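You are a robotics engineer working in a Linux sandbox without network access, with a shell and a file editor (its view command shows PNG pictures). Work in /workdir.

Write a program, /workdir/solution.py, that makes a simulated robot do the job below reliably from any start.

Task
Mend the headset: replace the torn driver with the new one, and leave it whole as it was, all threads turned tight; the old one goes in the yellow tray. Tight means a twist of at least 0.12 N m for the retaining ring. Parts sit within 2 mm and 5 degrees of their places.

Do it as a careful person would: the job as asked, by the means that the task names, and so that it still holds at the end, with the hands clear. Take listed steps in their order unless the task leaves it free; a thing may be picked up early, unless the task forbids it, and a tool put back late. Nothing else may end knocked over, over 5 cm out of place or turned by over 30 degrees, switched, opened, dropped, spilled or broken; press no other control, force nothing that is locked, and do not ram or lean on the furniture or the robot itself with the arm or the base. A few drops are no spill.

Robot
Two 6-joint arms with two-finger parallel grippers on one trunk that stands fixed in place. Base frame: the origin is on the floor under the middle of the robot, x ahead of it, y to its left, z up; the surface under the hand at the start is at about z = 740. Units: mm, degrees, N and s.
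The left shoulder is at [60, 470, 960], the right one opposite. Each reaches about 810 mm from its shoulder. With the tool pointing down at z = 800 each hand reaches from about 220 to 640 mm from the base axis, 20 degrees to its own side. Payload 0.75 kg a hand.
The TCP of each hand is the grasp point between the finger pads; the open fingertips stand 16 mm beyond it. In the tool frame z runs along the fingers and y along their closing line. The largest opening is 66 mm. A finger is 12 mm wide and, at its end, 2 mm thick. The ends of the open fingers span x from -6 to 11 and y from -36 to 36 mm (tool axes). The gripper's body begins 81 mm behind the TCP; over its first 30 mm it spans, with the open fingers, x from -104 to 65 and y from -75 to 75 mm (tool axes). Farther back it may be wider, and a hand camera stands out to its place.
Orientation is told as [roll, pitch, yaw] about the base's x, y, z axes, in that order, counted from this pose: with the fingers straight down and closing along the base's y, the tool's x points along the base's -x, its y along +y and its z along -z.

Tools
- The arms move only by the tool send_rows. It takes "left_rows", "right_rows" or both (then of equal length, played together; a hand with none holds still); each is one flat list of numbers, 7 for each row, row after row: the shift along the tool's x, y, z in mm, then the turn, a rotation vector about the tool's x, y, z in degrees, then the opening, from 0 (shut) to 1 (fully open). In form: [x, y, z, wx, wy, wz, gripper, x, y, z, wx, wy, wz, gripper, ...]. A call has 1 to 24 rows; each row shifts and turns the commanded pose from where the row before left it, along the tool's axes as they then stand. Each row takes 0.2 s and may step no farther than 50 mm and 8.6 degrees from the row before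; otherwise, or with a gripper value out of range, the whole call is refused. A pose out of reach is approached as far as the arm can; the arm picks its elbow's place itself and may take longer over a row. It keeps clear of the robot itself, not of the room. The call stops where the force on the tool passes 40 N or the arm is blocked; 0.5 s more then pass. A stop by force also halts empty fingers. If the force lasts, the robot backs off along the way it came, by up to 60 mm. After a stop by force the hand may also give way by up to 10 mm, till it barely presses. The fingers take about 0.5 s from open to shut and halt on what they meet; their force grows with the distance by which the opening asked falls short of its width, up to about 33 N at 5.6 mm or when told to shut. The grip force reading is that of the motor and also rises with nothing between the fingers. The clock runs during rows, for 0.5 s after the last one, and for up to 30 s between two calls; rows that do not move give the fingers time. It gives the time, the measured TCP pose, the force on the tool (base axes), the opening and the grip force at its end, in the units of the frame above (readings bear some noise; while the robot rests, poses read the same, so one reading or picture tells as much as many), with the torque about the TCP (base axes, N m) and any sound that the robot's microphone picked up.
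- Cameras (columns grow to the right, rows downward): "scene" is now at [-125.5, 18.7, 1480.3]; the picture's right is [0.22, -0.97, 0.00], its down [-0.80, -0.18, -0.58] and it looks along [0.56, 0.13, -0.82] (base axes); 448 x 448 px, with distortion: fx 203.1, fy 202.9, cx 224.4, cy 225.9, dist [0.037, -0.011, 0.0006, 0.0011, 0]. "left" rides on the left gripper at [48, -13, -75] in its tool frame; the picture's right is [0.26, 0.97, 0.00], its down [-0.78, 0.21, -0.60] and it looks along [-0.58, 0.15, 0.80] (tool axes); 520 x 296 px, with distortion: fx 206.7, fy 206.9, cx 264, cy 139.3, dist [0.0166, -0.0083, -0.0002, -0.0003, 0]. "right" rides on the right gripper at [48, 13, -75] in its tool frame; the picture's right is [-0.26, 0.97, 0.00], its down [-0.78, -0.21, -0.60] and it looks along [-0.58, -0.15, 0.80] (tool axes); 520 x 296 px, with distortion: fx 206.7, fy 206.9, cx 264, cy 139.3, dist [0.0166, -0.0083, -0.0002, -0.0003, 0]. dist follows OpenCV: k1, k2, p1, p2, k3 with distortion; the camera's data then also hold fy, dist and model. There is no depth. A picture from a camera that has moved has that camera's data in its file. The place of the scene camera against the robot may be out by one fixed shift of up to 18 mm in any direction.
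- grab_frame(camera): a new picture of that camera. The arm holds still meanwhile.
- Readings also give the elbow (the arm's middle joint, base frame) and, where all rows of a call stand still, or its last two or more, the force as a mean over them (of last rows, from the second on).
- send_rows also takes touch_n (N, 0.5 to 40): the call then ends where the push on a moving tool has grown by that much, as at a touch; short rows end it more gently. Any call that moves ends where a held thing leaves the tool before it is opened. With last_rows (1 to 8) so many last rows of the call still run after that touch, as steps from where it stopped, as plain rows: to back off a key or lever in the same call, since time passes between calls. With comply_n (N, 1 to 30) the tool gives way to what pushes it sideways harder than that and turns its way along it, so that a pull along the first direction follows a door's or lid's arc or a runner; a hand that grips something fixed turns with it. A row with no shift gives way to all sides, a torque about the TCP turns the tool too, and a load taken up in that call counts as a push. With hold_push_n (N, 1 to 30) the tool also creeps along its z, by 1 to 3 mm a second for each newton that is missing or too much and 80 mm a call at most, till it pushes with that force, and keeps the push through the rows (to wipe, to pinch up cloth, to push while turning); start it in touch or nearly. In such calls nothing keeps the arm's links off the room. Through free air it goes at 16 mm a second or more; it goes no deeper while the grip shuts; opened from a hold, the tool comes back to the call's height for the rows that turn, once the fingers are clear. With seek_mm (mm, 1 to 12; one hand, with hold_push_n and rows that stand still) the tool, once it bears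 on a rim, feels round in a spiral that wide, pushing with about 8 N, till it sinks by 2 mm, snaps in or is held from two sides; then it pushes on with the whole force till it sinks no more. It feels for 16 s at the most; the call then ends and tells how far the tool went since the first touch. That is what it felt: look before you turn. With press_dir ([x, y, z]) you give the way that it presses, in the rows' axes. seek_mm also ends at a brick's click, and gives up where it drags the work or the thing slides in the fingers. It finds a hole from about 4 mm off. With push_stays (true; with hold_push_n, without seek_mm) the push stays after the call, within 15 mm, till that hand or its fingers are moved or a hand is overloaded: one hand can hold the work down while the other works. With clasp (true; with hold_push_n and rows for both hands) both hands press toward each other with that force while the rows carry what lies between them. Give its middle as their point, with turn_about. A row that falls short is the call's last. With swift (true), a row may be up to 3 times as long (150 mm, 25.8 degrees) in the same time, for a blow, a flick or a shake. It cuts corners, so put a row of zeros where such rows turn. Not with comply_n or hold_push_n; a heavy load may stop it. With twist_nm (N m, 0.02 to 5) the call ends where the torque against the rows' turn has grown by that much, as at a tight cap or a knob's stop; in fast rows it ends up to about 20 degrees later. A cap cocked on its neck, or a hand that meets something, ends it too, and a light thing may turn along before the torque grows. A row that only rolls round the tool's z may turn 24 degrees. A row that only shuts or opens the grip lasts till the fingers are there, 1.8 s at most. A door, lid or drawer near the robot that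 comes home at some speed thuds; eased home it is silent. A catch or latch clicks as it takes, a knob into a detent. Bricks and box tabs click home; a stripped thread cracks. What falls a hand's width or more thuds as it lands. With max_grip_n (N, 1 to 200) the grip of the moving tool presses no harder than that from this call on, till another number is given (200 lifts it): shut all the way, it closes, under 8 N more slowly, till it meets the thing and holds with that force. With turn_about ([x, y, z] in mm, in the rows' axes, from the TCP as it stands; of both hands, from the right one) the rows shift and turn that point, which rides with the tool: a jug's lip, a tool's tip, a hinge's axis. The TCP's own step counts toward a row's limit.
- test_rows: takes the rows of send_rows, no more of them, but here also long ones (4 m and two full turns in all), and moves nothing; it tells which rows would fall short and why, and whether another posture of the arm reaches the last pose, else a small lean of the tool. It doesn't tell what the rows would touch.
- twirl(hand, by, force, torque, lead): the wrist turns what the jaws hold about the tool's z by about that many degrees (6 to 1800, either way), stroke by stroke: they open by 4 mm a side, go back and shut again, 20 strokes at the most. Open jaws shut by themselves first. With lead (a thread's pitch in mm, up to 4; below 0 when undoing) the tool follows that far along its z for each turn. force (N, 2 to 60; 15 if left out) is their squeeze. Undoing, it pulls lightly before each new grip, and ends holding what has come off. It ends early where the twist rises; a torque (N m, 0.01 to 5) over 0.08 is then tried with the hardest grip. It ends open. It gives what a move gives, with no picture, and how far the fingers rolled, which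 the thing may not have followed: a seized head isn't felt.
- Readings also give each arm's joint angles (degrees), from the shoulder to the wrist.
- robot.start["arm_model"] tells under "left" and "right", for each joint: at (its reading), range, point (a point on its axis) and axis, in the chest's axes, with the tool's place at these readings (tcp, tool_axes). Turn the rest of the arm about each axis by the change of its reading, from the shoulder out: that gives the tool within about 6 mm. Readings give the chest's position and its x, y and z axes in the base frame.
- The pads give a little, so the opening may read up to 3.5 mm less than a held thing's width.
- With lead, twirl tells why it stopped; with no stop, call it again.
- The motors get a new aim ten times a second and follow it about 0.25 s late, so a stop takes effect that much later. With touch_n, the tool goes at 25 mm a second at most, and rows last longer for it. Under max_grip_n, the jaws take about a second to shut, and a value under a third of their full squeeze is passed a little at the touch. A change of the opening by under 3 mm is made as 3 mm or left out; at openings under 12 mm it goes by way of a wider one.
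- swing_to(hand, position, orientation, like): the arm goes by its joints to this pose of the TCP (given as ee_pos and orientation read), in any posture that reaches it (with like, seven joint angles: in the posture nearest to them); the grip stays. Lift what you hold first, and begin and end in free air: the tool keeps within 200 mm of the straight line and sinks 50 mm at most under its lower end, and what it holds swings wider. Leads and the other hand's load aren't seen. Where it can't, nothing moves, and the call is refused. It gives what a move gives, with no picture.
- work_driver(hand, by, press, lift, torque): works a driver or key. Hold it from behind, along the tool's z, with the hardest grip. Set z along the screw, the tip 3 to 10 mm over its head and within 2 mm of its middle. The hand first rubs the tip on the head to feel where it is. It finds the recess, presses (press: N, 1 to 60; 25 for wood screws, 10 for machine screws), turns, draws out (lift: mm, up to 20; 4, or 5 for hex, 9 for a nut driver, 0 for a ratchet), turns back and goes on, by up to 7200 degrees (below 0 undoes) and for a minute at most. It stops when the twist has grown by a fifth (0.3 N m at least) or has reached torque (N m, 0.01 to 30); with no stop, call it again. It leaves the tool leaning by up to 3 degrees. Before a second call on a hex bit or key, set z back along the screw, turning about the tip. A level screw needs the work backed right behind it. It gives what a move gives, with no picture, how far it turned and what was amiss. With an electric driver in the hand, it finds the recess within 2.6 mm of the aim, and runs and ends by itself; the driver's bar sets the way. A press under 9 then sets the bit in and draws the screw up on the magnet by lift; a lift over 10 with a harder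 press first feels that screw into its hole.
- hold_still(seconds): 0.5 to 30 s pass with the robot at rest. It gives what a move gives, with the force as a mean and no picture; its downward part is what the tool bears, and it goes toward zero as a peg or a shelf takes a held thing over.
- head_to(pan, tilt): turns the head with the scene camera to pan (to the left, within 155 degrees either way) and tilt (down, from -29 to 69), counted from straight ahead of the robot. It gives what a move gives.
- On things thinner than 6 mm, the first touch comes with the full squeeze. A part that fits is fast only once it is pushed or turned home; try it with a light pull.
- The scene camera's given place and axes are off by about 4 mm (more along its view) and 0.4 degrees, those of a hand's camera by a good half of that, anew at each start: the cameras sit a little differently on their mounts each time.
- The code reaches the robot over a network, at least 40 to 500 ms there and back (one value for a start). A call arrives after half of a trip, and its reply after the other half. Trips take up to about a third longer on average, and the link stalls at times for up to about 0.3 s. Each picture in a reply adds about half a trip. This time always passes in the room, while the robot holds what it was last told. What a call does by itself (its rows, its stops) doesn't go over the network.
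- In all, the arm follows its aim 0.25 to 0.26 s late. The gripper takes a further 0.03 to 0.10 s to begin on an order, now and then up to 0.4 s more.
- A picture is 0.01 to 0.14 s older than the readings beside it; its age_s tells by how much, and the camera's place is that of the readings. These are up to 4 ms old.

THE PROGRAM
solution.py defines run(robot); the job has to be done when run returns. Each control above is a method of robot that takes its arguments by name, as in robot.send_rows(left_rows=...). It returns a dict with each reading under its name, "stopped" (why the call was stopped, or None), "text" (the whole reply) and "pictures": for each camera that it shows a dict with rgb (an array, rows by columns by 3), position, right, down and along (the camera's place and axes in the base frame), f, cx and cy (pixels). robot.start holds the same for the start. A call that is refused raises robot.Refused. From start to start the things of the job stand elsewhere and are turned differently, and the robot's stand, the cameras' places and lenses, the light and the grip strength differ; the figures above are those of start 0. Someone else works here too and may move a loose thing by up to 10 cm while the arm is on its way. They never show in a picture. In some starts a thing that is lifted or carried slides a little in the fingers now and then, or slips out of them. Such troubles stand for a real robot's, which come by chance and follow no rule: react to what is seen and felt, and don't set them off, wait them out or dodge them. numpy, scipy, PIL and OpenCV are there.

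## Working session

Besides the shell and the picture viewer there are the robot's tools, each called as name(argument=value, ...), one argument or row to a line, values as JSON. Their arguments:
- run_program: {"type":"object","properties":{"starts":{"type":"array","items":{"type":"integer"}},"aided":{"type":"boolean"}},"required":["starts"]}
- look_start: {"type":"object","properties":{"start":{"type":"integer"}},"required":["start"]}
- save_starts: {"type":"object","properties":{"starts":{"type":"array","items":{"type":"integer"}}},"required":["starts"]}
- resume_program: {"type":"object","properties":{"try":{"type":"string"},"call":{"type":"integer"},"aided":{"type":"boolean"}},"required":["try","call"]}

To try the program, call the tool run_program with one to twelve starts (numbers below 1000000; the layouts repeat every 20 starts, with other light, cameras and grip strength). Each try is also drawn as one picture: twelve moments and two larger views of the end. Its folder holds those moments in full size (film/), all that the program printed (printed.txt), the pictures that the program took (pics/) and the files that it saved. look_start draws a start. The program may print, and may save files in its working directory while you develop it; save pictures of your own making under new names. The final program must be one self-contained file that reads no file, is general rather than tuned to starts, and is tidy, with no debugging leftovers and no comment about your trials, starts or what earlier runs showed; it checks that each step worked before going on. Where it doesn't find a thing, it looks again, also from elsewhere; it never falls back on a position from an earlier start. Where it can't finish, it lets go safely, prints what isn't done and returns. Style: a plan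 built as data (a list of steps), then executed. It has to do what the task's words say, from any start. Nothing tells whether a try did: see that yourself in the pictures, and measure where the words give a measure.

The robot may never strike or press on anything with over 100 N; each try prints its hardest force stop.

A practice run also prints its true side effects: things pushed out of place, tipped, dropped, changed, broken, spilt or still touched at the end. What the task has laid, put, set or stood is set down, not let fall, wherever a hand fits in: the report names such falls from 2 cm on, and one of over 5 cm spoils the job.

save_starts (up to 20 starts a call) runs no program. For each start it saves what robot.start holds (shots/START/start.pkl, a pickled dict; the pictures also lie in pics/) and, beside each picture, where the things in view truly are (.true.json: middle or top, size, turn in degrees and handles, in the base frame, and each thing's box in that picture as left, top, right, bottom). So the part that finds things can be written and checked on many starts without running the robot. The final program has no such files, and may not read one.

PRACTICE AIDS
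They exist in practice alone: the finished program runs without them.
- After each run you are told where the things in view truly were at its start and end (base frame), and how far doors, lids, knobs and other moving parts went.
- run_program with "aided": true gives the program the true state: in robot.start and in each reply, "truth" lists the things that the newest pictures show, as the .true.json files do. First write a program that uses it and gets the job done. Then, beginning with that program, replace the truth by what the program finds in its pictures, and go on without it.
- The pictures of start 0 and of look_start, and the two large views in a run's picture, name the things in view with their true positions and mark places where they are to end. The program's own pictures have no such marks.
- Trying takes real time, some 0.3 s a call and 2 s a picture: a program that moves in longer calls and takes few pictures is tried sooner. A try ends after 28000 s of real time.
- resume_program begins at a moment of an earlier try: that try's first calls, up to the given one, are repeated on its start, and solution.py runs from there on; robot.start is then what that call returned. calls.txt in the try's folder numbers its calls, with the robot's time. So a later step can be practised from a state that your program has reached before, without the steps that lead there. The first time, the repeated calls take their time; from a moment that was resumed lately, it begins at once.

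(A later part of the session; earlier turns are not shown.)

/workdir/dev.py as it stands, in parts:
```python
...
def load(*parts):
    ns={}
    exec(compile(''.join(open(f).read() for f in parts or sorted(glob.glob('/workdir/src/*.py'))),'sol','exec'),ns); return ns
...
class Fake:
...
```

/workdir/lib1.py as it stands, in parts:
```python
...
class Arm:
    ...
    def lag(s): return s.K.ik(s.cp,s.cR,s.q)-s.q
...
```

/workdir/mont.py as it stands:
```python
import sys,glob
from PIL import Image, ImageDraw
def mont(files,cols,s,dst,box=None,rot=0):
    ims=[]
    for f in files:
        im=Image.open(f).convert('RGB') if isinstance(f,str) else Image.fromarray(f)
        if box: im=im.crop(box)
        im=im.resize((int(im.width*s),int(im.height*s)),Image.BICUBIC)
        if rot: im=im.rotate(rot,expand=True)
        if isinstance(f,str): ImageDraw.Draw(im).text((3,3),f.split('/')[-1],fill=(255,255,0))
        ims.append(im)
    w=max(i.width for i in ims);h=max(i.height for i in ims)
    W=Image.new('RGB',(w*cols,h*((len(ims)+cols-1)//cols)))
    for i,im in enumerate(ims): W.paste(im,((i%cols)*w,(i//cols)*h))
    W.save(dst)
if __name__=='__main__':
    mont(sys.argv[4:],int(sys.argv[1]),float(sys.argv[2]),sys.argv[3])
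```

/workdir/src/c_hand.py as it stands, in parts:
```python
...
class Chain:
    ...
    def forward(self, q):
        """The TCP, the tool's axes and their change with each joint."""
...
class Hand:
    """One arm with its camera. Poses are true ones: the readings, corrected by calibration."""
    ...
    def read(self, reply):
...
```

```bash
cd /workdir; cat src/b_sight.py
```

```text
# ---------------------------------------------------------------- pictures

WOOD = vec(190, 155, 120)
CHANNELS = {"red": vec(1, -1.6, 0.6), "warm": vec(1, 0, -1), "light": vec(1, 1, 1) / 3}


def sample(image, uv, outside=np.nan):
    return ndimage.map_coordinates(image, [uv[..., 1], uv[..., 0]], order=1, cval=outside)


class View:
    """A picture with the place and axes of its camera."""

    def __init__(self, picture, gain=1.0):
        self.rgb = np.asarray(picture["rgb"], np.float32) * np.float32(gain)
        self.place = np.array(picture["position"], float)
        self.axes = nearest_rotation(np.array([picture[k] for k in ("right", "down", "along")]).T)
        self.focal = vec(picture["f"], picture.get("fy", picture["f"]))
        self.middle = vec(picture["cx"], picture["cy"])
        self.lens = np.array(picture.get("dist", np.zeros(5)), float)
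        self.hidden = np.zeros(self.rgb.shape[:2], np.float32)
        self.channels = {}

    def channel(self, name):
        if name not in self.channels:
            self.channels[name] = (self.rgb @ CHANNELS[name]).astype(np.float32)
        return self.channels[name]

    def pixel(self, local):
        depth = np.maximum(local[..., 2], 1e-3)
        x, y = np.clip(local[..., 0] / depth, -2, 2), np.clip(local[..., 1] / depth, -2, 2)
        k1, k2, p1, p2, k3 = self.lens
        r = np.minimum(x * x + y * y, 3.0)
        swell = 1 + r * (k1 + r * (k2 + r * k3))
        bent = np.stack([x * swell + 2 * p1 * x * y + p2 * (r + 2 * x * x),
                         y * swell + 2 * p2 * x * y + p1 * (r + 2 * y * y)], -1)
        return bent * self.focal + self.middle

    def project(self, points):
        return self.pixel((points - self.place) @ self.axes)

    def on_plane(self, uv, z):
        """Where the rays through these pixels meet the level z."""
        uv = np.asarray(uv, float)
        ray = np.concatenate([(uv - self.middle) / self.focal, np.ones(uv.shape[:-1] + (1,))], -1)
        for _ in range(6):
            ray[..., :2] += (uv - self.pixel(ray)) / self.focal
        ray = ray @ self.axes.T
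        return self.place + ray * ((z - self.place[2]) / np.minimum(ray[..., 2:], -1e-3))

    def hide(self, points, margin=3):
        """Marks the part of the picture that the hull of these points covers."""
        mask = np.zeros(self.hidden.shape, np.uint8)
        cv2.fillConvexPoly(mask, cv2.convexHull(np.round(self.project(points)).astype(np.int32)), 1)
        mask = cv2.dilate(mask, np.ones((2 * margin + 1,) * 2, np.uint8))
        self.hidden = np.maximum(self.hidden, mask)

    def white_balance(self):
        """The gains that give the table's wood its usual colour."""
        x, y = np.meshgrid(np.arange(260, 560, 4.0), np.arange(-350, 500, 4.0))
        uv = self.project(np.stack([x.ravel(), y.ravel(), np.full(x.size, TABLE)], -1))
        colours = np.stack([sample(self.rgb[..., k], uv) for k in range(3)], -1)
        colours = colours[np.isfinite(colours[:, 0])]
        colours = colours[(colours[:, 0] > 1.2 * colours[:, 2]) & (colours[:, 0] > 70)]
        return WOOD / np.median(colours, axis=0) if len(colours) > 50 else np.ones(3)


# ---------------------------------------------------------------- outlines
# A shape is a function of the eye's place (in the shape's own axes) that gives its visible
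# edges: (points, outward directions, tangents, colour channel, sign of the outward step).

def rim(profile, eye, channel, sign, centre=(0, 0, 0), hole=False, keep=None, count=72):
    """The silhouette of a round body with a profile of (radius, height) pairs."""
    profile = np.array(profile, float)
    angle = np.arange(count) * 2 * np.pi / count
    outward = np.stack([np.cos(angle), np.sin(angle), np.zeros(count)], -1)
    eye = eye - centre
    facing = outward @ eye
    slope = (profile[:, 0] - facing[:, None]) / np.maximum(eye[2] - profile[:, 1], 1.0)
    edge = profile[slope.argmin(1) if hole else slope.argmax(1)]
    points = centre + edge[:, :1] * outward + edge[:, 1:] * UP
    use = np.ones(count, bool) if keep is None else (facing > keep[0]) & (facing < keep[1])
    return points[use], outward[use], np.cross(UP, outward)[use], channel, sign


def quarter(radius, height, across, up):
    angle = np.radians(np.linspace(0, 90, 10))
    return np.stack([radius + across * np.cos(angle), height + up * np.sin(angle)], -1)


FAR = 1e4
PAD_OUTSIDE = quarter(42.9, -9.8, 6.1, 9.8)


def closed_cup_shape(eye, centre=(0, 0, 0)):
    """A cup with ring and pad, from the middle of the ring's top."""
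    return [rim([(25.9, 0)], eye, "red", -1, centre, keep=(-FAR, 20)),
            rim([(17.1, 0)], eye, "red", 1, centre, keep=(17, FAR)),
            rim(PAD_OUTSIDE + [0, PAD_TOP - RING_TOP], eye, "warm", 1, centre, keep=(-FAR, 45))]


def headset_shape(eye):
    return [edge for side in (-1, 1)
            for edge in closed_cup_shape(eye, vec(0, side * CUP_SPACING / 2, 0))]


def finger_corners(gap, side, length):
    """The wedge at the end of a finger, in the tool's axes."""
    return np.array([[x, side * y, TIP - back] for back in (0, length)
                     for x in (-1.92 - 0.355 * back, 7.87 + 0.2 * back)
                     for y in (gap / 2 + 0.04 + 0.097 * back, gap / 2 + 2.25 + 0.437 * back)])


def finger_root(gap, side):
    return np.array([[x, side * (gap / 2 + y), z] for x, y, z in itertools.product(
        (-25, 24), (4, 43), (-36, -52))])


def open_fingers_shape(eye):
    edges = []
    for side in (-1, 1):
        corners = finger_corners(FULL_GAP, side, 24)
        seen = (corners - eye)[:, :2] / (corners - eye)[:, 2:]
        hull = cv2.convexHull(seen.astype(np.float32), returnPoints=False)[:, 0]
        for i, j in zip(hull, np.roll(hull, 1)):
            if min(i, j) > 3 or i ^ j == 1:
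                continue
            part = np.linspace(0.25, 0.75, 6) if max(i, j) < 4 else np.linspace(0.12, 0.88, 14)
            points = corners[i] + part[:, None] * (corners[j] - corners[i])
            tangent = unit(corners[j] - corners[i])
            outward = unit(np.cross(tangent, points[0] - eye))
            outward *= np.sign(outward @ (points[0] - corners.mean(0)))
            edges.append((points, np.tile(outward, (len(part), 1)),
                          np.tile(tangent, (len(part), 1)), "light", 1))
    return edges


class Sighting:
    """A shape's pose as fitted to a picture, and how well the picture bears it out."""

    def __init__(self, view, shape, centre, axes=np.eye(3)):
        self.view, self.shape = view, shape
        self.centre, self.axes = np.array(centre, float), axes
        self.matched, self.share, self.information = 0, 0.0, np.zeros((6, 6))

    def edges(self):
        """The shape's edges: points in the room, their pixels and normals in the picture."""
        view = self.view
        for points, outward, tangent, channel, sign in self.shape(
                self.axes.T @ (view.place - self.centre)):
            if not len(points):
                continue
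            points = self.centre + points @ self.axes.T
            uv = view.project(points)
            along = view.project(points + 0.1 * tangent @ self.axes.T) - uv
            normal = unit(np.stack([along[:, 1], -along[:, 0]], -1) + 1e-9)
            out = view.project(points + 0.1 * outward @ self.axes.T) - uv
            normal *= np.where((normal * out).sum(1) < 0, -1, 1)[:, None]
            yield points, uv, normal, channel, sign

    def sweep(self, reach, step=1.5):
        """Moves the shape within its own plane to where its edges match best."""
        span = np.arange(-reach, reach + step / 2, step)
        shifts = np.array([(x, y, 0) for x in span for y in span if np.hypot(x, y) <= reach])
        shifts = shifts @ self.axes.T
        score = np.zeros(len(shifts))
        height, width = self.view.hidden.shape
        for points, _, normal, channel, sign in self.edges():
            slopes = [ndimage.gaussian_filter(self.view.channel(channel), 1.6, order=order)
                      * (1 - self.view.hidden) for order in ((0, 1), (1, 0))]
            points, normal = points[::2], normal[::2]
            uv = np.round(self.view.project(points + shifts[:, None])).astype(int)
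            u, v = np.clip(uv[..., 0], 0, width - 1), np.clip(uv[..., 1], 0, height - 1)
            step_up = sign * (slopes[0][v, u] * normal[:, 0] + slopes[1][v, u] * normal[:, 1])
            score += (np.tanh(step_up / 6) * (u == uv[..., 0]) * (v == uv[..., 1])).sum(1)
        self.centre = self.centre + shifts[score.argmax()]
        return self

    def matches(self, window):
        """For each edge point in sight, the strongest step of colour across it."""
        offsets = np.arange(-window - 2, window + 2.01, 0.25)
        found, expected = [np.zeros((0, 7))], 0
        for points, uv, normal, channel, sign in self.edges():
            line = uv[:, None] + offsets[:, None] * normal[:, None]
            along = np.stack([-normal[:, 1], normal[:, 0]], -1)[:, None]
            image = self.view.channel(channel)
            values = np.mean([sample(image, line + k * along) for k in (-1, 0, 1)], 0)
            in_sight = np.isfinite(values).all(1) & (sample(self.view.hidden, uv, 1) < 0.01)
            slope = np.nan_to_num(4 * sign * ndimage.gaussian_filter1d(values, 3, order=1))
            best = slope[:, 7:-7].argmax(1) + 7
            before, peak, after = (slope[np.arange(len(uv)), best + k] for k in (-1, 0, 1))
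            good = in_sight & (peak > 3.5) & (peak >= before) & (peak >= after)
            shift = offsets[best] + (before - after) / 8 / np.minimum(before - 2 * peak + after, -1e-6)
            found.append(np.hstack([points, uv + shift[:, None] * normal, normal])[good])
            expected += in_sight.sum()
        return np.vstack(found), expected

    def refine(self, spread, windows=(5, 3, 2, 2)):
        """Fits the pose; spread says how far each of its six parts is likely to be out."""
        prior = np.diag(1 / np.array(spread, float) ** 2)
        moved = np.zeros(6)
        for window in windows:
            found, expected = self.matches(window)
            points, target, normal = found[:, :3], found[:, 3:5], found[:, 5:]

            def miss(change):
                shifted = self.centre + change[:3] + (points - self.centre) @ turn(change[3:]).T
                return ((self.view.project(shifted) - target) * normal).sum(1)

            start = miss(np.zeros(6))
            slope = np.array([(miss(0.01 * e) - start) / 0.01 for e in np.eye(6)]).T
            change = np.zeros(6)
            for scale in (1.0, 0.5, 0.3, 0.2, 0.2):
                weight = 1 / (1 + ((start + slope @ change) / (scale * window)) ** 2) / 0.6 ** 2
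                self.information = slope.T @ (slope * weight[:, None])
                change = -np.linalg.solve(self.information + prior,
                                          slope.T @ (start * weight) + prior @ moved)
            self.matched = int((abs(miss(change)) < 0.8).sum())
            self.share = self.matched / max(expected, 1)
            self.centre, self.axes = self.centre + change[:3], turn(change[3:]) @ self.axes
            moved += change
        return self

    def sure(self, count=40, share=0.6):
        return self.matched >= count and self.share >= share
```

```bash
cd /workdir; cat src/c_hand.py; cat dev.py; cat t6.py
```

```text
# ---------------------------------------------------------------- arms

class Chain:
    """The kinematics of one arm."""

    def __init__(self, start, name):
        model = start["arm_model"][name]
        self.joints = [k for k, (low, high) in enumerate(model["range"]) if low < high]
        self.zero, self.points, axes, self.limits = (
            np.array(model[key], float)[self.joints] for key in ("at", "point", "axis", "range"))
        self.axes = unit(axes)
        self.tcp = np.array(model["tcp"], float)
        self.tool = nearest_rotation(np.array(model["tool_axes"]).T)
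        self.chest = np.array(start["chest position"], float)
        self.shoulder = self.chest + self.points[1]

    def forward(self, q):
        """The TCP, the tool's axes and their change with each joint."""
        rotation, shift, axes, points = np.eye(3), self.chest, [], []
        for axis, point, step in zip(self.axes, self.points, turn(self.axes * (q - self.zero)[:, None])):
            axes.append(rotation @ axis)
            points.append(rotation @ point + shift)
            shift = shift + rotation @ (point - step @ point)
            rotation = rotation @ step
        tcp = rotation @ self.tcp + shift
        jacobian = np.vstack([np.radians(np.cross(axes, tcp - points)).T, np.array(axes).T])
        return tcp, rotation @ self.tool, jacobian

    def inverse(self, tcp, axes, q):
        """The joint angles nearest to q for this pose, and how far they fall short of it."""
        q = np.array(q, float)
        for _ in range(40):
            p, r, jacobian = self.forward(q)
            error = np.r_[tcp - p, turn_vector(axes @ r.T)]
            if abs(error).max() < 2e-3:
                break
            step = np.linalg.solve(jacobian.T @ jacobian + 1e-4 * np.eye(6), jacobian.T @ error)
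            q = np.clip(q + step * min(1.0, 20 / abs(step).max()), *self.limits.T)
        return q, abs(error).max()


class Hand:
    """One arm with its camera. Poses are true ones: the readings, corrected by calibration."""

    STICTION = vec(0.38, 0.85, 0.6, 0.14, 0.2, 0.4)
    CALIBRATION_SPREAD = np.r_[1.5, 1, 1, 3, 3, 3, [2] * 3, [0.25] * 3]

    def __init__(self, robot, name):
        self.robot, self.name = robot, name
        self.chain = Chain(robot.start, name)
        self.side = np.sign(self.chain.shoulder[1])
        self.calibration = np.zeros(15)
        self.sag = np.zeros(6)
        self.read(robot.start)
        self.aim = self.reading
        self.opening = min(1.0, self.gap / FULL_GAP)
        first = View(robot.start["pictures"][name])
        tcp, axes = self.reading
        self.mount = axes.T @ (first.place - tcp), axes.T @ first.axes
        self.gain = first.white_balance()

    # -- state

    def read(self, reply):
        name = self.name
        self.reply = reply
        axes = Rotation.from_euler("xyz", reply[name + "_orientation"], degrees=True).as_matrix()
        self.reading = np.array(reply[name + "_ee_pos"], float), axes @ DOWN_POSE
        angles = np.array(reply[name + "_joint angles"], float)[self.chain.joints]
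        self.q = self.chain.inverse(*self.reading, angles)[0]
        self.gap = reply[name + "_finger_gap"]
        self.force = np.array(reply[name + "_wrist_force"], float)
        self.tcp, self.axes = self.pose(self.q, self.calibration)
        if "commanded pose is now the measured one" in reply["text"] and reply["stopped"]:
            self.aim = self.reading
        return reply

    def pose(self, q, calibration):
        tcp, axes, _ = self.chain.forward(q + calibration[:6])
        return tcp + calibration[12:], axes

    def camera_in_tool(self, calibration):
        return self.mount[0] + calibration[6:9], turn(calibration[9:12]) @ self.mount[1]

    def camera(self, q, calibration):
        tcp, axes = self.pose(q, calibration)
        place, camera_axes = self.camera_in_tool(calibration)
        return tcp + axes @ place, axes @ camera_axes

    def joints_for(self, tcp, axes, near=None):
        offsets = self.calibration[:6]
        near = self.q if near is None else near
        q, short = self.chain.inverse(tcp - self.calibration[12:], axes, near + offsets)
        return q - offsets, short

    def lag(self):
        return self.chain.inverse(*self.aim, self.q)[0] - self.q

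    # -- seeing

    def look(self):
        picture = self.robot.grab_frame(camera=self.name)["pictures"][self.name]
        view = View(picture, self.gain)
        view.q, view.gap = self.q, self.gap
        return self.place_view(view)

    def place_view(self, view):
        """Gives a view its calibrated camera and masks the fingers in it."""
        view.place, view.axes = self.camera(view.q, self.calibration)
        tcp, axes = self.pose(view.q, self.calibration)
        view.hidden = np.zeros_like(view.hidden)
        for side in (-1, 1):
            for corners in finger_corners(view.gap, side, 62), finger_root(view.gap, side):
                view.hide(tcp + corners @ axes.T)
        return view

    def calibrate(self, views, fingers, headset, headset_spread, base_spread):
        """Fits joint offsets, camera mount and base to sightings of the headset and fingers.

        Returns the headset's place and yaw, which are fitted along with them.
        """
        def whitener(sighting, slack):
            covariance = np.linalg.inv(sighting.information + 1e-4 * np.eye(6)) + np.diag(slack) ** 2
            return np.linalg.cholesky(np.linalg.inv(covariance)).T

        def miss(sighting, seen_from, camera, centre, axes):
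            carry = seen_from[1] @ camera[1].T
            return np.r_[seen_from[0] + carry @ (centre - camera[0]) - sighting.centre,
                         turn_vector(carry @ axes @ sighting.axes.T)]

        view_weights = [whitener(s, [0.3] * 3 + [0.12] * 3) for s, _ in views]
        finger_weights = [whitener(s, [0.2] * 3 + [0.1] * 3) for s, _ in fingers]
        spread = np.r_[self.CALIBRATION_SPREAD, base_spread, headset_spread]

        def residuals(x):
            pose = at_height(headset + x[15:], RING_TOP), turn((headset[2] + x[17]) * UP)
            out = [w @ miss(s, seen_from, self.camera(s.view.q, x[:15]), *pose)
                   for w, (s, seen_from) in zip(view_weights, views)]
            out += [w @ miss(s, seen_from, self.camera_in_tool(x[:15]), np.zeros(3), np.eye(3))
                    for w, (s, seen_from) in zip(finger_weights, fingers)]
            return np.concatenate(out + [x / spread])

        fit = least_squares(residuals, np.r_[self.calibration, 0, 0, 0], loss="soft_l1", f_scale=2)
        self.calibration = fit.x[:15]
        self.tcp, self.axes = self.pose(self.q, self.calibration)
        return headset + fit.x[15:]

    def sight_fingers(self, view):
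        """The open fingers as seen in the tool's axes, with the camera that saw them."""
        view.place, view.axes = seen_from = self.camera_in_tool(self.calibration)
        view.hidden = np.zeros_like(view.hidden)
        sighting = Sighting(view, open_fingers_shape, np.zeros(3)).sweep(7, 0.5)
        sighting.refine([3] * 3 + [0.3] * 3)
        self.place_view(view)
        return sighting, seen_from

    # -- moving

    def send(self, rows, **options):
        for first in range(0, len(rows), 24):
            part = np.array(rows[first:first + 24], float)
            tcp, axes = self.aim
            for row in part:
                tcp, axes = tcp + axes @ row[:3], axes @ turn(row[3:6])
            reply = self.robot.send_rows(**{self.name + "_rows": part.ravel().tolist()}, **options)
            self.aim, self.opening = (tcp, axes), part[-1, 6]
            if self.read(reply)["stopped"]:
                break
        return self.reply

    def rows_to(self, q, stride, opening=None):
        """Rows that take the commanded pose straight to that of these joint angles."""
        tcp, axes, _ = self.chain.forward(q)
        shift, rotation = tcp - self.aim[0], turn_vector(self.aim[1].T @ axes)
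        largest_turn = 8 if np.hypot(*rotation[:2]) > 0 else 8
        count = int(np.ceil(max(np.linalg.norm(shift) / stride, np.linalg.norm(rotation) / largest_turn, 1)))
        opening = self.opening if opening is None else opening
        return [np.r_[(self.aim[1] @ turn(rotation * k / count)).T @ shift / count,
                      rotation / count, opening] for k in range(count)]

    def move(self, tcp, axes=None, stride=35, opening=None, **options):
        """Goes straight to a pose, leading each joint by its friction."""
        q, short = self.joints_for(tcp, self.axes if axes is None else axes)
        if short > 1:
            raise Trouble(f"the {self.name} arm cannot reach {np.round(tcp)}")
        way = q - self.q
        lead = np.where(abs(way) > 0.05, self.sag + self.STICTION * np.sign(way), self.lag())
        return self.send(self.rows_to(q + lead, stride, opening), **options)

    def settle(self, tcp, axes, within=0.5, height=1.2, tries=8):
        """Creeps up to a pose, waking as few joints as will do. Returns the miss sideways."""
        weight = within / vec(within, within, height, 0.5, 0.5, 1.5)
        for _ in range(tries):
            error = np.r_[tcp - self.tcp, turn_vector(axes @ self.axes.T)]
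            if (np.hypot(*error[:2]) < within and abs(error[2]) < height
                    and np.hypot(*error[3:5]) < max(0.6, within) and abs(error[5]) < 2):
                break
            way = self.joints_for(tcp, axes)[0] - self.q
            if np.linalg.norm(error[:3]) < 8:
                way = self.fewest_joints(error * weight, weight)
            before, lag, sign = self.q, self.lag(), np.sign(way)
            pushing = (lag - self.sag) * sign > 0.8 * self.STICTION
            if (pushing & (abs(lag - self.sag) > self.STICTION + 1.2)).any():
                break
            onward = lag + np.where(abs(way) < 0.6, 0.85 * way, way - 0.1 * sign)
            afresh = way + self.sag + 0.85 * self.STICTION * sign
            lead = np.where(sign == 0, lag, np.where(pushing, onward, afresh))
            self.send(self.rows_to(self.q + lead, 20))
            surplus = np.clip(self.lag() - self.sag - self.STICTION * sign, -0.5, 0.5)
            self.sag += np.where((self.q - before) * sign > 0.07, 0.35 * surplus, 0)
        return apart(tcp, self.tcp)

    def fewest_joints(self, error, weight):
        jacobian = self.chain.forward(self.q + self.calibration[:6])[2] * weight[:, None]
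        unrest = vec(0.1, 0.15, 0.2, 0.04, 0.06, 0.01)
        options = []
        for used in map(np.array, itertools.product((True, False), repeat=6)):
            if used.any():
                way = np.zeros(6)
                way[used] = np.linalg.lstsq(jacobian[:, used], error, rcond=None)[0]
                cost = ((jacobian @ way - error) ** 2).sum() + unrest[used].sum() + 0.1 * way @ way
                options.append((cost, way))
        return min(options, key=lambda option: option[0])[1]

    def set_gap(self, gap, **options):
        return self.send([np.r_[np.zeros(6), np.clip(gap / FULL_GAP, 0, 1)]], **options)

    def still(self, count):
        return [np.r_[np.zeros(6), self.opening]] * count


import glob,pickle
def load(*parts):
    ns={}
    exec(compile(''.join(open(f).read() for f in parts or sorted(glob.glob('/workdir/src/*.py'))),'sol','exec'),ns); return ns
globals().update({k:v for k,v in load().items() if not k.startswith('__')})
np.set_printoptions(precision=2,suppress=True,linewidth=220)
def draw(view,sights=(),s=2,box=None):
    im=np.clip(view.rgb,0,255).astype(np.uint8).copy(); edge=(view.hidden>0)^ndimage.binary_erosion(view.hidden>0,border_value=1); im[edge]=(0,120,255)
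    im=cv2.resize(im,None,fx=s,fy=s,interpolation=cv2.INTER_CUBIC)
    for si in sights:
        for _,uv,_,_,_ in si.edges():
            for q in uv: cv2.circle(im,tuple(np.round((q+.5)*s-.5).astype(int).tolist()),1,(0,255,0),-1)
    return im if box is None else im[box[1]*s:box[3]*s,box[0]*s:box[2]*s]
def sheet(ims,cols,dst='/workdir/v/a.png'):
    h=max(i.shape[0] for i in ims);w=max(i.shape[1] for i in ims)
    ims=[np.pad(i,((0,h-i.shape[0]),(0,w-i.shape[1]),(0,0))) for i in ims]+[np.zeros((h,w,3),np.uint8)]*(-len(ims)%cols)
    cv2.imwrite(dst,np.vstack([np.hstack(ims[i:i+cols]) for i in range(0,len(ims),cols)])[...,::-1])
class Fake:
    def __init__(s,start): s.start=start; s.next=None
    def grab_frame(s,camera): return s.next
from dev import *
import time
for st in (0,3,5):
    log,mv,s=pickle.load(open(f'runs/003_start{st}/log.pkl','rb')); r=Fake(s); H=Hand(r,'left')
    T={t['name']:t for t in s['truth']}; a=vec(*T['torn driver']['centre']); b=vec(*T['good driver']['centre'])
    hs0=vec(*((a+b)/2)[:2],heading(a-b)-90); hs=hs0+[8,-9,1]; views=[];fing=[]; t0=time.time()
    for n,i in enumerate((1,5,7,11)):
        H.read(log[i][2][2]); r.next=log[i][1]; v=H.look()
        f=H.sight_fingers(v)
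        if f[0].sure(): fing.append(f)
        si=Sighting(v,headset_shape,at_height(hs,RING_TOP),turn(hs[2]*UP)).sweep(40 if n==0 else 10).refine([10]*3+[4]*3,(10,6,4,3,2,2))
        views.append((si,(v.place,v.axes))); hs=H.calibrate(views,fing,hs,[30,30,5],[3,3,3])
        print(st,i,si.matched,round(si.share,2),f[0].matched,round(f[0].share,2),H.calibration,hs-hs0)
    print(time.time()-t0); ims=[]
    for i in (0,2,4,6,9,10,12,14,16,20,22,23,24):
        H.read(log[i][2][2]); r.next=log[i][1]; v=H.look()
        si=Sighting(v,headset_shape,at_height(hs,RING_TOP),turn(hs[2]*UP)).refine([3]*3+[1]*3)
        print('   ',i,si.matched,round(si.share,2),si.centre-at_height(hs,RING_TOP),turn_vector(si.axes)-hs[2]*UP)
s=pickle.load(open('shots/3/start.pkl','rb')); r=Fake(s); H=Hand(r,'left'); H.calibration[6:9]=[-3.45,.15,2.74]
from PIL import Image
ims=[]
for f,g in zip((3,5,8,10),(66,52.8,39.9,19.9)):
    r.next={'pictures':{'left':dict(s['pictures']['left'],rgb=np.array(Image.open(f'runs/005_start3/pics/{f:03d}_left.png').convert('RGB')))}}; H.gap=g; ims.append(draw(H.look(),s=1))
sheet(ims,2)
```

```bash
cd /workdir; cat lib1.py | head -120; cat solution.py | tail -80; ls runs/006_start3 runs/006_start3/pics; cat runs/006_start3/calls.txt | tail -20; nproc
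```

```text
import numpy as np, pickle, time
from scipy.spatial.transform import Rotation as Rot
np.set_printoptions(precision=2,suppress=True,linewidth=200)
R0=np.diag([-1.,1.,-1.])
def rpy(o): return Rot.from_euler('xyz',o,degrees=True).as_matrix()@R0
def torpy(R): return Rot.from_matrix(R@R0).as_euler('xyz',degrees=True)
def rv(v): return Rot.from_rotvec(v,degrees=True).as_matrix()
def vr(R): return Rot.from_matrix(R).as_rotvec(degrees=True)
def V(*a): return np.array(a,float)
class Kin:
    def __init__(s,start,h):
        m=start['arm_model'][h]; k=[i for i,r in enumerate(m['range']) if r[0]<r[1]]; s.k=k
        s.at=np.array(m['at'])[k]; s.pt=np.array(m['point'])[k]; s.ax=np.array(m['axis'])[k]; s.ax/=np.linalg.norm(s.ax,axis=1)[:,None]
        s.tcp=np.array(m['tcp']); u,_,v=np.linalg.svd(np.array(m['tool_axes']).T); s.R=u@v
        s.base=np.array(start['chest position']); s.rng=np.array(m['range'])[k]
    def fk(s,q):
        R=np.eye(3); t=s.base.copy(); A=[];P=[]
        for a,p,d in zip(s.ax,s.pt,q-s.at):
            A.append(R@a); P.append(R@p+t)
            Q=rv(a*d); t=t+R@(p-Q@p); R=R@Q
        p=R@s.tcp+t; A=np.array(A); P=np.array(P)
        J=np.vstack([np.radians(np.cross(A,p-P)).T,A.T])
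        return p,R@s.R,J,P
    def ik(s,p,R,q):
        q=np.array(q,float)
        for _ in range(20):
            pp,RR,J,_=s.fk(q); e=np.r_[p-pp,vr(R@RR.T)]
            if abs(e).max()<1e-3: break
            q+=np.linalg.solve(J,e)
        return q
LOG=[]
class Arm:
    def __init__(s,robot,h,dq=None,w=None):
        s.r=robot; s.h=h; s.K=Kin(robot.start,h); s.dq=np.zeros(6) if dq is None else np.array(dq); s.w=np.zeros(3) if w is None else np.array(w)
        s.take(robot.start); s.cp,s.cR=s.rp.copy(),s.rR.copy(); s.g=min(1,s.gap/66)
        s.mid=np.zeros(6); s.half=V(.38,.85,.6,.12,.2,.4)
    def take(s,o):
        h=s.h; s.o=o; s.rp=np.array(o[h+'_ee_pos'],float); s.rR=rpy(o[h+'_orientation'])
        s.q=s.K.ik(s.rp,s.rR,np.array(o[h+'_joint angles'])[s.K.k]); s.gap=o[h+'_finger_gap']; s.F=np.array(o[h+'_wrist_force']); s.T=np.array(o[h+'_torque'])
        s.p,s.R,_,_=s.K.fk(s.q+s.dq); s.p=s.p+s.w
        return o
    def qof(s,p,R): return s.K.ik(np.array(p)-s.w,R,s.q+s.dq)-s.dq
    def rows(s,p,R,g=None,step=40,turn=8,n=None):
        g=s.g if g is None else g
        d=np.array(p,float)-s.cp; w=vr(s.cR.T@R)
        n=n or int(max(1,np.ceil(np.linalg.norm(d)/step),np.ceil(np.linalg.norm(w)/turn)))
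        out=[]; Rc=s.cR
        for i in range(n):
            out.append(list(Rc.T@d/n)+list(w/n)+[g]); Rc=Rc@rv(w/n)
        return out
    def send(s,rows,**k):
        for i in range(0,len(rows),24):
            o=s.take(s.r.send_rows(**{s.h+'_rows':[float(x) for r in rows[i:i+24] for x in r]},**k))
            for r in rows[i:i+24]:
                s.cp=s.cp+s.cR@np.array(r[:3],float); s.cR=s.cR@rv(r[3:6]); s.g=r[6]
            if o['stopped']: print('STOP',o['stopped']); break
        return o
    def goq(s,q,g=None,step=40,turn=8,still=0,**k):
        p,R,_,_=s.K.fk(q); rows=s.rows(p,R,g,step,turn)
        return s.send(rows+[[0]*6+[rows[-1][6]]]*still,**k)
    def go(s,p,R,**k):
        q=s.qof(p,R); d=q-s.q
        return s.goq(q+s.mid+s.half*np.clip(d/.15,-1,1),**k)
    def lag(s): return s.K.ik(s.cp,s.cR,s.q)-s.q
    def settle(s,p,R,tol=.5,ztol=1.2,n=7,verbose=True,**k):
        W=V(1,1,tol/ztol,tol/.5,tol/.5,tol/1.5)
        for i in range(n+1):
            e=np.r_[p-s.p,vr(R@s.R.T)]
            if verbose: print('   settle',i,e,s.lag(),s.mid)
            if i==n or (np.linalg.norm(e[:2])<tol and abs(e[2])<ztol and np.linalg.norm(e[3:5])<.6 and abs(e[5])<2): break
            J=s.K.fk(s.q+s.dq)[2]; d=s.qof(p,R)-s.q
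            if np.linalg.norm(e[:3])<8:
                best=None
                for m in range(1,64):
                    u=np.array([(m>>j)&1 for j in range(6)],bool); x=np.zeros(6)
                    x[u]=np.linalg.lstsq((J*W[:,None])[:,u],e*W,rcond=None)[0]
                    cost=(((J@x-e)*W)**2).sum()+(V(.1,.15,.2,.04,.06,.01)*u).sum()
                    if best is None or cost<best[0]: best=cost,x
                d=best[1]
            l=s.lag(); sg=np.sign(d); q0=s.q.copy()
            edge=(l-s.mid)*sg>.8*s.half
            want=np.where(edge,l+np.where(abs(d)<.6,.85*d,d-.1*sg),d+s.mid+.85*s.half*sg)
            s.goq(s.q+np.where(sg==0,l,want),step=20,still=0,**k)
            moved=(s.q-q0)*sg>.07
            s.mid+=np.where(moved,.35*(s.lag()-s.mid-s.half*sg),0)
    def grip(s,g,**k): return s.send([[0]*6+[g]],**k)
    def rep(s,tag=''):
        o=s.o;h=s.h
        extra=[l for l in o['text'].split('\n') if not l.startswith(('t:','left_','right_','chest','head pan','left joints','right joints'))]
        print(tag,h[0],'t',o['t'],'p',s.p,torpy(s.R),'cmd-read',s.cp-s.rp,'F',s.F,'T',s.T,'gap',s.gap,o[h+'_grip_force'],extra)
    def snap(s,tag,cam=None,show=()):
        o=s.r.grab_frame(camera=cam or s.h); LOG.append((tag,o,s.o))
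        for t in o.get('truth',[]):
            if any(n in t['name'] for n in show) and 'centre' in t: print('      ',t['name'],t['centre'],t['yaw'],t['tilt'])
        return o
def thing(o,name,near=None):
    c=[t for t in o['truth'] if t['name']==name]
    if near is not None: c.sort(key=lambda t:np.linalg.norm(np.array(t['centre'][:2])-near[:2]))
    return c[0] if c else None
def save(): pickle.dump(LOG,open('log.pkl','wb'))
        g=1+r*(k1+r*(k2+r*k3))
        return np.stack([x*g+2*p1*x*y+p2*(r+2*x*x),y*g+p1*(r+2*y*y)+2*p2*x*y],-1)*s.f+s.c
    def proj(s,P): return s.pix((np.asarray(P,float)-s.p)@s.R)
    def ray(s,uv):
        uv=np.asarray(uv,float); x=(uv-s.c)/s.f
        X=np.concatenate([x,np.ones(x.shape[:-1]+(1,))],-1)
        for _ in range(6): X[...,:2]+=(uv-s.pix(X))/s.f
        return X@s.R.T
    def on(s,uv,z):
        d=s.ray(uv); return s.p+d*((z-s.p[2])/d[...,2:])
def red(rgb): return rgb@np.array([1,-1.6,.6],np.float32)
def samp(F,uv): return ndi.map_coordinates(F,[uv[...,1],uv[...,0]],order=1,mode='constant',cval=np.nan)
def basis(n):
    a=np.cross([0,1,0],n); a/=np.linalg.norm(a); return a,np.cross(n,a)
def unit(v): return v/np.linalg.norm(v)
def circ(c,n,r,h,t):
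    a,b=basis(n); return c+h*n+r*(np.cos(t)[:,None]*a+np.sin(t)[:,None]*b)
def edges(pic,F,c,n,r,h,sign,w,N=90,minstep=8):
    t=np.arange(N)*2*np.pi/N
    P=pic.proj(circ(c,n,r,h,t)); T=pic.proj(circ(c,n,r,h,t+.01))-P
    nr=np.stack([T[:,1],-T[:,0]],-1); nr/=np.linalg.norm(nr,axis=1)[:,None]
    o=pic.proj(circ(c,n,r+.1,h,t))-P; nr*=np.sign((nr*o).sum(1))[:,None]
    d=np.arange(-w-2,w+2.01,.25)
    tg=np.stack([-nr[:,1],nr[:,0]],-1)
    pr=np.mean([samp(F,P[:,None]+d[None,:,None]*nr[:,None]+k*tg[:,None]) for k in(-1,0,1)],0)
    g=sign*ndi.gaussian_filter1d(pr,3,axis=1,order=1)*4
    g=np.nan_to_num(g); gi=g[:,8:-8]; i=gi.argmax(1); m=gi.max(1)
    ok=(i>0)&(i<gi.shape[1]-1)&(m>minstep)&np.isfinite(pr).all(1)
    i=i+8; k=np.arange(N); a,b,cc=g[k,i-1],g[k,i],g[k,i+1]
    off=d[i]+.25*.5*(a-cc)/np.minimum(a-2*b+cc,-1e-6)
    return (P+off[:,None]*nr)[ok],t[ok],nr[ok],m[ok]
def sil(prof,c,n,cam,t,inner=False):
    """silhouette points of a solid of revolution"""
    a,b=basis(n); e=np.cos(t)[:,None]*a+np.sin(t)[:,None]*b
    rc=e@(cam-c); hc=n@(cam-c); prof=np.asarray(prof,float)
    s=(prof[None,:,0]-rc[:,None])/(hc-prof[None,:,1])
    k=s.argmin(1) if inner else s.argmax(1)
    return c+prof[k,0,None]*e+prof[k,1,None]*n,e,np.cross(n,e),k
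def search(pic,F,X,E,T,sign,w,minstep,mask=None):
    """X points, E outward dirs, T tangents -> found pixels"""
    P=pic.proj(X); tg=pic.proj(X+.1*T)-P; tg/=np.linalg.norm(tg,axis=1)[:,None]
    nr=np.stack([tg[:,1],-tg[:,0]],-1); nr*=np.sign((nr*(pic.proj(X+.1*E)-P)).sum(1))[:,None]
    d=np.arange(-w-2,w+2.01,.25)
    G=P[:,None]+d[None,:,None]*nr[:,None]
    pr=np.mean([samp(F,G+k*tg[:,None]) for k in(-1,0,1)],0)
    g=np.nan_to_num(sign*ndi.gaussian_filter1d(pr,3,axis=1,order=1)*4)
    gi=g[:,8:-8]; i=gi.argmax(1); m=gi.max(1)
    ok=(i>0)&(i<gi.shape[1]-1)&(m>minstep)&np.isfinite(pr).all(1)&(((X-pic.p)@pic.R[:,2])>20)
    i=i+8; k=np.arange(len(X)); a,b,cc=g[k,i-1],g[k,i],g[k,i+1]
    off=d[i]+.25*.5*(a-cc)/np.minimum(a-2*b+cc,-1e-6)
    Q=P+off[:,None]*nr
    if mask is not None: ok&=np.nan_to_num(samp(mask,Q),nan=1)<.01
    return Q,nr,ok,m
def arc(r,h,a,b,t0,t1,n=10):
    t=np.radians(np.linspace(t0,t1,n)); return np.stack([r+a*np.cos(t),h+b*np.sin(t)],-1)
def ringpos(o,cam,guess):
    pic=Pic(o['pictures'][cam]); F=red(pic.rgb); lab,n=ndi.label(ndi.gaussian_filter(F,1)>25); cs=[]
    for j in range(1,n+1):
        ys,xs=np.nonzero(lab==j)
        if len(xs)<200: continue
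        M=cv2.moments(cv2.convexHull(np.stack([xs,ys],1))); cs.append(pic.on(np.array([M['m10'],M['m01']])/M['m00'],777))
    return min(cs,key=lambda c:np.linalg.norm(c[:2]-guess[:2]))
def run(robot):
    L=Arm(robot,'left',[1.88,0.54,-0.09,-4.22,-1.57,1.14],[-1,-1.18,.13]); Rr=Arm(robot,'right'); s=robot.start
    c=V(350.3,102.3,0); c2=V(341.7,-21.4,0); D=rpy([0,0,0]); A=('pad','headset')
    L.go(V(330,300,870),D)
    T=rv([0,0,-30])@rpy([40,0,0])
    Rr.go(c2+[0,0,850],T,g=1); Rr.settle(c2+[0,0,820],T); o=Rr.snap('r'); e=ringpos(o,'right',c2)-c2; e[2]=0; print('right err',e); Rr.w-=e; Rr.take(Rr.o)
    t=c2+[0,39,790]-T[:,2]*16
    Rr.settle(t+[0,0,15],T); Rr.grip(0); Rr.snap('r2')
    Rr.settle(t+[0,0,4],T); Rr.rep('pre')
    Rr.send([[0]*7]*6,hold_push_n=20,push_stays=True,press_dir=[float(x) for x in Rr.cR.T@[0,0,-1]]); Rr.rep('pushed'); Rr.snap('r3',show=A)
    p=c+[0,39,0]
    L.go(p+[0,0,850],D,g=.6); L.settle(p+[0,0,815],D); L.rep('above'); L.snap('above')
    L.settle(p+[0,0,797],D); L.rep('at')
    L.grip(0); L.rep('shut'); L.snap('shut',show=A)
    for z in range(9):
        L.send([[0,0,-4,0,0,0,0]]+[[0]*7]*2); L.rep(f'up{z}'); Rr.take(L.o); Rr.rep(); L.snap(f'up{z}',show=A)
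    L.snap('scene','scene')
    save()
runs/006_start3:
calls.txt
film
film.png
log.pkl
pics
printed.txt
solution.py

runs/006_start3/pics:
000_left.json
000_left.png
000_right.json
000_right.png
000_scene.json
000_scene.png
011_right.json
011_right.png
022_right.json
022_right.png
026_right.json
026_right.png
034_left.json
034_left.png
045_left.json
045_left.png
047_left.json
047_left.png
049_left.json
049_left.png
051_left.json
051_left.png
054_left.json
054_left.png
056_left.json
056_left.png
058_left.json
058_left.png
060_left.json
060_left.png
063_left.json
063_left.png
065_left.json
065_left.png
066_scene.json
066_scene.png
39 33.6 s grab_frame
40 34.8 s send_rows
41 34.9 s grab_frame
42 36.1 s send_rows
43 36.1 s grab_frame
44 37.3 s send_rows
45 37.4 s grab_frame
46 38.6 s send_rows
47 38.7 s grab_frame
48 39.9 s send_rows
49 39.9 s grab_frame
50 41.1 s send_rows
51 41.2 s grab_frame
52 42.4 s send_rows
53 42.5 s grab_frame
54 43.6 s send_rows
55 43.7 s grab_frame
56 44.9 s send_rows
57 45.0 s grab_frame
58 45.0 s grab_frame
2
```

View /workdir/start0/pics/000_scene.png

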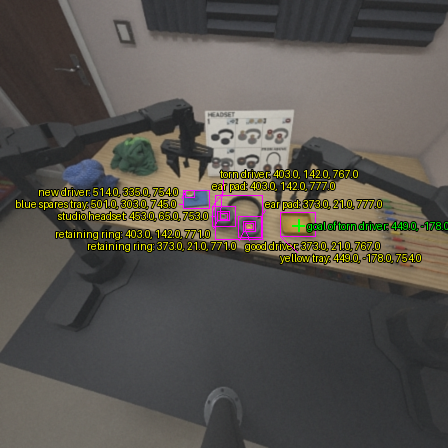

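```bash
cd /workdir; python3 mont.py 2 1.3 v/a.png runs/006_start3/pics/{011_right,026_right,034_left,045_left}.png; cat runs/004_start3/printed.txt | grep -v settle | cut -c1-230 | head -60
```

```text
{'stopped': None, 'text': 'every row is in reach', 'every row is in reach': '', 'truth': [{'name': 'studio headset', 'centre': [413.0, 36.0, 753.0], 'size': [225.0, 222.0, 26.0], 'yaw': -94.0, 'tilt': 0, 'foot_top_z': [740.0, 767.
{'stopped': None, 'text': 'left hand would fall short: row 1 (row 1: the arm is stretched; short by 752.0 mm and 0.0 degrees; no clear posture reaches the last pose from here)', 'left hand would fall short': 'row 1 (row 1: the arm
above l t 6.4 p [348.78 140.44 817.53] [ 0.15  0.27 -0.02] cmd-read [-3.16  2.27 -5.33] F [-0.7  2.   2. ] T [ 0.02 -0.01  0.08] gap 40.0 0.0 []
at l t 11.1 p [352.53 139.47 799.95] [-0.54 -0.53  0.1 ] cmd-read [-1.72 -1.34  5.23] F [ 6.9 -5.3 -2.9] T [0.06 0.08 0.06] gap 40.0 0.1 []
shut l t 12.2 p [352.44 139.57 800.25] [-0.54 -0.53  0.1 ] cmd-read [-1.62 -1.44  4.93] F [ 4.2 -4.7  0. ] T [ 0.12 -0.03  0.11] gap 18.5 32.7 []
       studio headset [412.0, 35.0, 753.0] -94.0 0
       ear pad [350.0, 101.0, 777.0] -94.0 0
       ear pad [341.0, -22.0, 777.0] -94.0 0
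       headset leaflet [734.0, 50.0, 873.0] -77.0 0
up800 l t 13.9 p [350.01 141.87 800.37] [0.08 0.15 0.12] cmd-read [-2.18  1.73 -1.48] F [ 1.1  0.  -0.7] T [-0.24 -0.09  0.12] gap 18.9 32.7 []
       studio headset [409.0, 37.0, 753.0] -95.0 0
       ear pad [347.0, 104.0, 777.0] -95.0 0
       ear pad [337.0, -20.0, 777.0] -95.0 0
       headset leaflet [734.0, 50.0, 873.0] -77.0 0
up803 l t 15.9 p [349.03 143.06 801.24] [0.48 0.44 0.14] cmd-read [ 2.69 -3.28  9.59] F [ 2.8 -3.7 -3.7] T [ 0.08 -0.04  0.17] gap 18.5 33.2 []
       studio headset [407.0, 38.0, 754.0] -95.0 0
       ear pad [346.0, 105.0, 778.0] -95.0 0
       ear pad [335.0, -18.0, 777.0] -95.0 0
       headset leaflet [734.0, 50.0, 873.0] -77.0 0
up806 l t 17.4 p [348.25 144.02 803.33] [0.8  0.63 0.06] cmd-read [ 4.25 -4.65 10.63] F [-0.3  0.5 -7.4] T [ 0.09 -0.11  0.12] gap 18.5 32.8 []
       studio headset [406.0, 39.0, 755.0] -95.0 1
       ear pad [345.0, 106.0, 780.0] -95.0 1
       ear pad [334.0, -17.0, 778.0] -95.0 1
       headset leaflet [734.0, 50.0, 873.0] -77.0 0
up810 l t 18.9 p [349.16 143.3  806.94] [ 0.52  0.42 -0.12] cmd-read [ 4.69 -5.06 12.  ] F [ 0.3 -1.6 -6.5] T [ 0.2  -0.09  0.12] gap 18.5 32.8 []
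       studio headset [405.0, 38.0, 756.0] -96.0 2
       ear pad [345.0, 106.0, 783.0] -96.0 2
       ear pad [333.0, -18.0, 780.0] -96.0 2
       headset leaflet [734.0, 50.0, 873.0] -77.0 0
up820 l t 20.7 p [348.15 144.36 817.51] [ 0.77  0.67 -0.02] cmd-read [ 4.4  -5.63 11.43] F [ 1.  -0.4 -7.7] T [ 0.18 -0.09 -0.05] gap 18.5 33.3 []
       studio headset [402.0, 40.0, 761.0] -96.0 4
       ear pad [343.0, 107.0, 792.0] -96.0 4
       ear pad [330.0, -16.0, 787.0] -96.0 4
       headset leaflet [734.0, 50.0, 873.0] -77.0 0
up835 l t 23.0 p [348.09 144.69 831.79] [0.94 0.8  0.02] cmd-read [ 4.28 -5.69 12.18] F [ 0.2 -0.5 -8. ] T [ 0.2   0.   -0.04] gap 18.5 32.1 []
       studio headset [398.0, 41.0, 768.0] -97.0 8
       ear pad [342.0, 108.0, 805.0] -97.0 8
       ear pad [327.0, -15.0, 795.0] -97.0 8
       headset leaflet [734.0, 50.0, 873.0] -77.0 0
```

View /workdir/v/a.png

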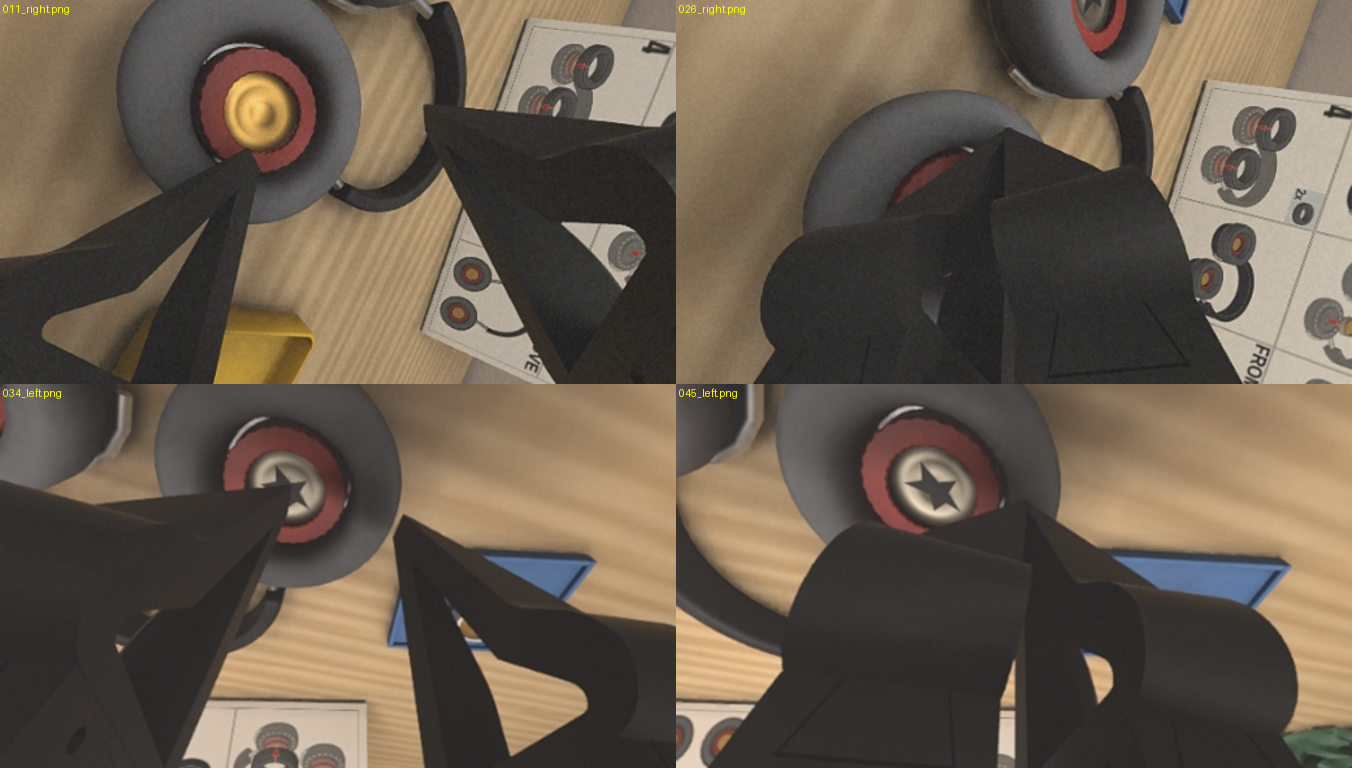

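```bash
cd /workdir; cat > t7.py <<'E'
from dev import *
log,mv,s=pickle.load(open('runs/003_start3/log.pkl','rb'))
print(len(mv),type(mv[0]),[type(x) for x in mv[0]]); print([x for x in mv[0] if not isinstance(x,dict)])
print(s['arm_model']['right']['range'])
E
python3 t7.py; grep -v settle runs/006_start3/printed.txt | cut -c1-250 | head -20
```

```text
128 <class 'tuple'> [<class 'numpy.ndarray'>, <class 'numpy.ndarray'>, <class 'dict'>]
[array([346. ,  40.5, 900. ]), array([[-1.,  0.,  0.],
       [ 0.,  1.,  0.],
       [ 0.,  0., -1.]])]
[[-175.0, 175.0], [-104.0, 70.0], [0.0, 0.0], [2.0, 178.0], [-175.0, 175.0], [-105.0, 126.0], [-175.0, 175.0]]
right err [-16.6   3.    0. ]
pre r t 18.8 p [337.    8.5 806. ] [ 39.9   0.2 -30.3] cmd-read [ 4.48  3.11 -1.03] F [-2.3 -6.6  3.2] T [-0.06  0.    0.01] gap 0.0 26.4 []
pushed r t 20.6 p [343.4  18.4 794.8] [ 41.6   0.8 -30. ] cmd-read [-1.92 -6.79 10.17] F [-5.1 -9.9 16.4] T [ 0.04 -0.09  0.  ] gap 0.0 26.0 ['right hand out of reach, approached as far as the arm can: row 6 (row 6: joint 6 at its end (1 is at the sh
       studio headset [411.0, 45.0, 753.0] -98.0 0
       ear pad [354.0, 116.0, 777.0] -98.0 0
       ear pad [336.0, -6.0, 777.0] -98.0 0
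       headset leaflet [734.0, 50.0, 873.0] -77.0 0
above l t 26.3 p [349.99 141.25 815.67] [-0.08 -0.41  0.02] cmd-read [3.24 1.26 3.96] F [ 3.4 -3.2 -3.6] T [ 0.03  0.06 -0.06] gap 40.0 0.0 []
STOP stopped in row 1 (left hand): the force on the tool passed its limit at 40 N (the readings are from after the stop); the commanded pose is now the measured one
at l t 32.6 p [351.33 139.84 804.15] [-0.04 -0.37  0.34] cmd-read [ -8.09  15.08 -51.1 ] F [-5.1  5.8 16.2] T [0.39 0.05 0.15] gap 40.3 1.4 ['stops so far: 1, the hardest at 40 N']
shut l t 33.5 p [356.15 143.2  804.08] [-0.2  -0.55  0.33] cmd-read [-12.89  11.68 -51.  ] F [-3.8  5.1 16. ] T [ 0.    0.09 -0.1 ] gap 0.0 22.8 ['stops so far: 1, the hardest at 40 N']
       studio headset [415.0, 38.0, 753.0] -99.0 0
       ear pad [359.0, 110.0, 777.0] -100.0 0
       ear pad [339.0, -12.0, 777.0] -99.0 0
       headset leaflet [734.0, 50.0, 873.0] -77.0 0
up0 l t 34.8 p [356.17 143.09 804.18] [-0.11 -0.55  0.34] cmd-read [-12.46  11.67 -47.12] F [-1.8  5.6  9.3] T [-0.08  0.01 -0.06] gap 0.0 23.4 ['stops so far: 1, the hardest at 40 N']
 r t 34.8 p [346.4  19.  795.5] [ 41.6   0.4 -30.1] cmd-read [-4.92 -7.39  9.47] F [ 0.3 -1.3  0. ] T [ 0.01 -0.04  0.06] gap 0.0 25.3 ['stops so far: 1, the hardest at 40 N']
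       studio headset [415.0, 38.0, 753.0] -99.0 0
       ear pad [359.0, 110.0, 777.0] -100.0 0
       ear pad [339.0, -12.0, 777.0] -99.0 0
```

```bash
cd /workdir; cat > t7.py <<'E'
from dev import *
L=[];Tq=[]
for st in (0,3,5):
    log,mv,s=pickle.load(open(f'runs/003_start{st}/log.pkl','rb')); H=Hand(Fake(s),'left')
    for p,R,o in mv:
        H.read(o); H.aim=(p,R); J=H.chain.forward(H.q)[2]
        tau=np.degrees(J[:3]).T@H.force/1000+J[3:].T@np.array(o['left_torque'])
        L.append(H.lag());Tq.append(tau)
L=np.array(L);Tq=np.array(Tq)
for j in range(6):
    a=np.polyfit(L[:,j],Tq[:,j],1); print(j,a,'Nm/deg  ->',a[0]*57.3,'Nm/rad resid',np.std(Tq[:,j]-np.polyval(a,L[:,j])),'lag sd',L[:,j].std())
E
python3 t7.py
```

```text
0 [-0.61  0.  ] Nm/deg  -> -35.087233835419845 Nm/rad resid 0.2683957567353644 lag sd 0.24610742704780392
1 [-0.16  0.24] Nm/deg  -> -9.238943239243632 Nm/rad resid 0.744688321157119 lag sd 0.6299324302174626
2 [-3.43  0.35] Nm/deg  -> -196.65753862827393 Nm/rad resid 1.4180472869037448 lag sd 0.48368088871454024
3 [0.05 0.01] Nm/deg  -> 3.0685798240994426 Nm/rad resid 0.15268170802361591 lag sd 0.15100943767039446
4 [1.13 0.01] Nm/deg  -> 64.49203026679564 Nm/rad resid 1.3522019162533907 lag sd 0.25949066333535903
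5 [-0.19 -0.  ] Nm/deg  -> -10.666006059343454 Nm/rad resid 0.044367324390979214 lag sd 0.31234597834451394
```

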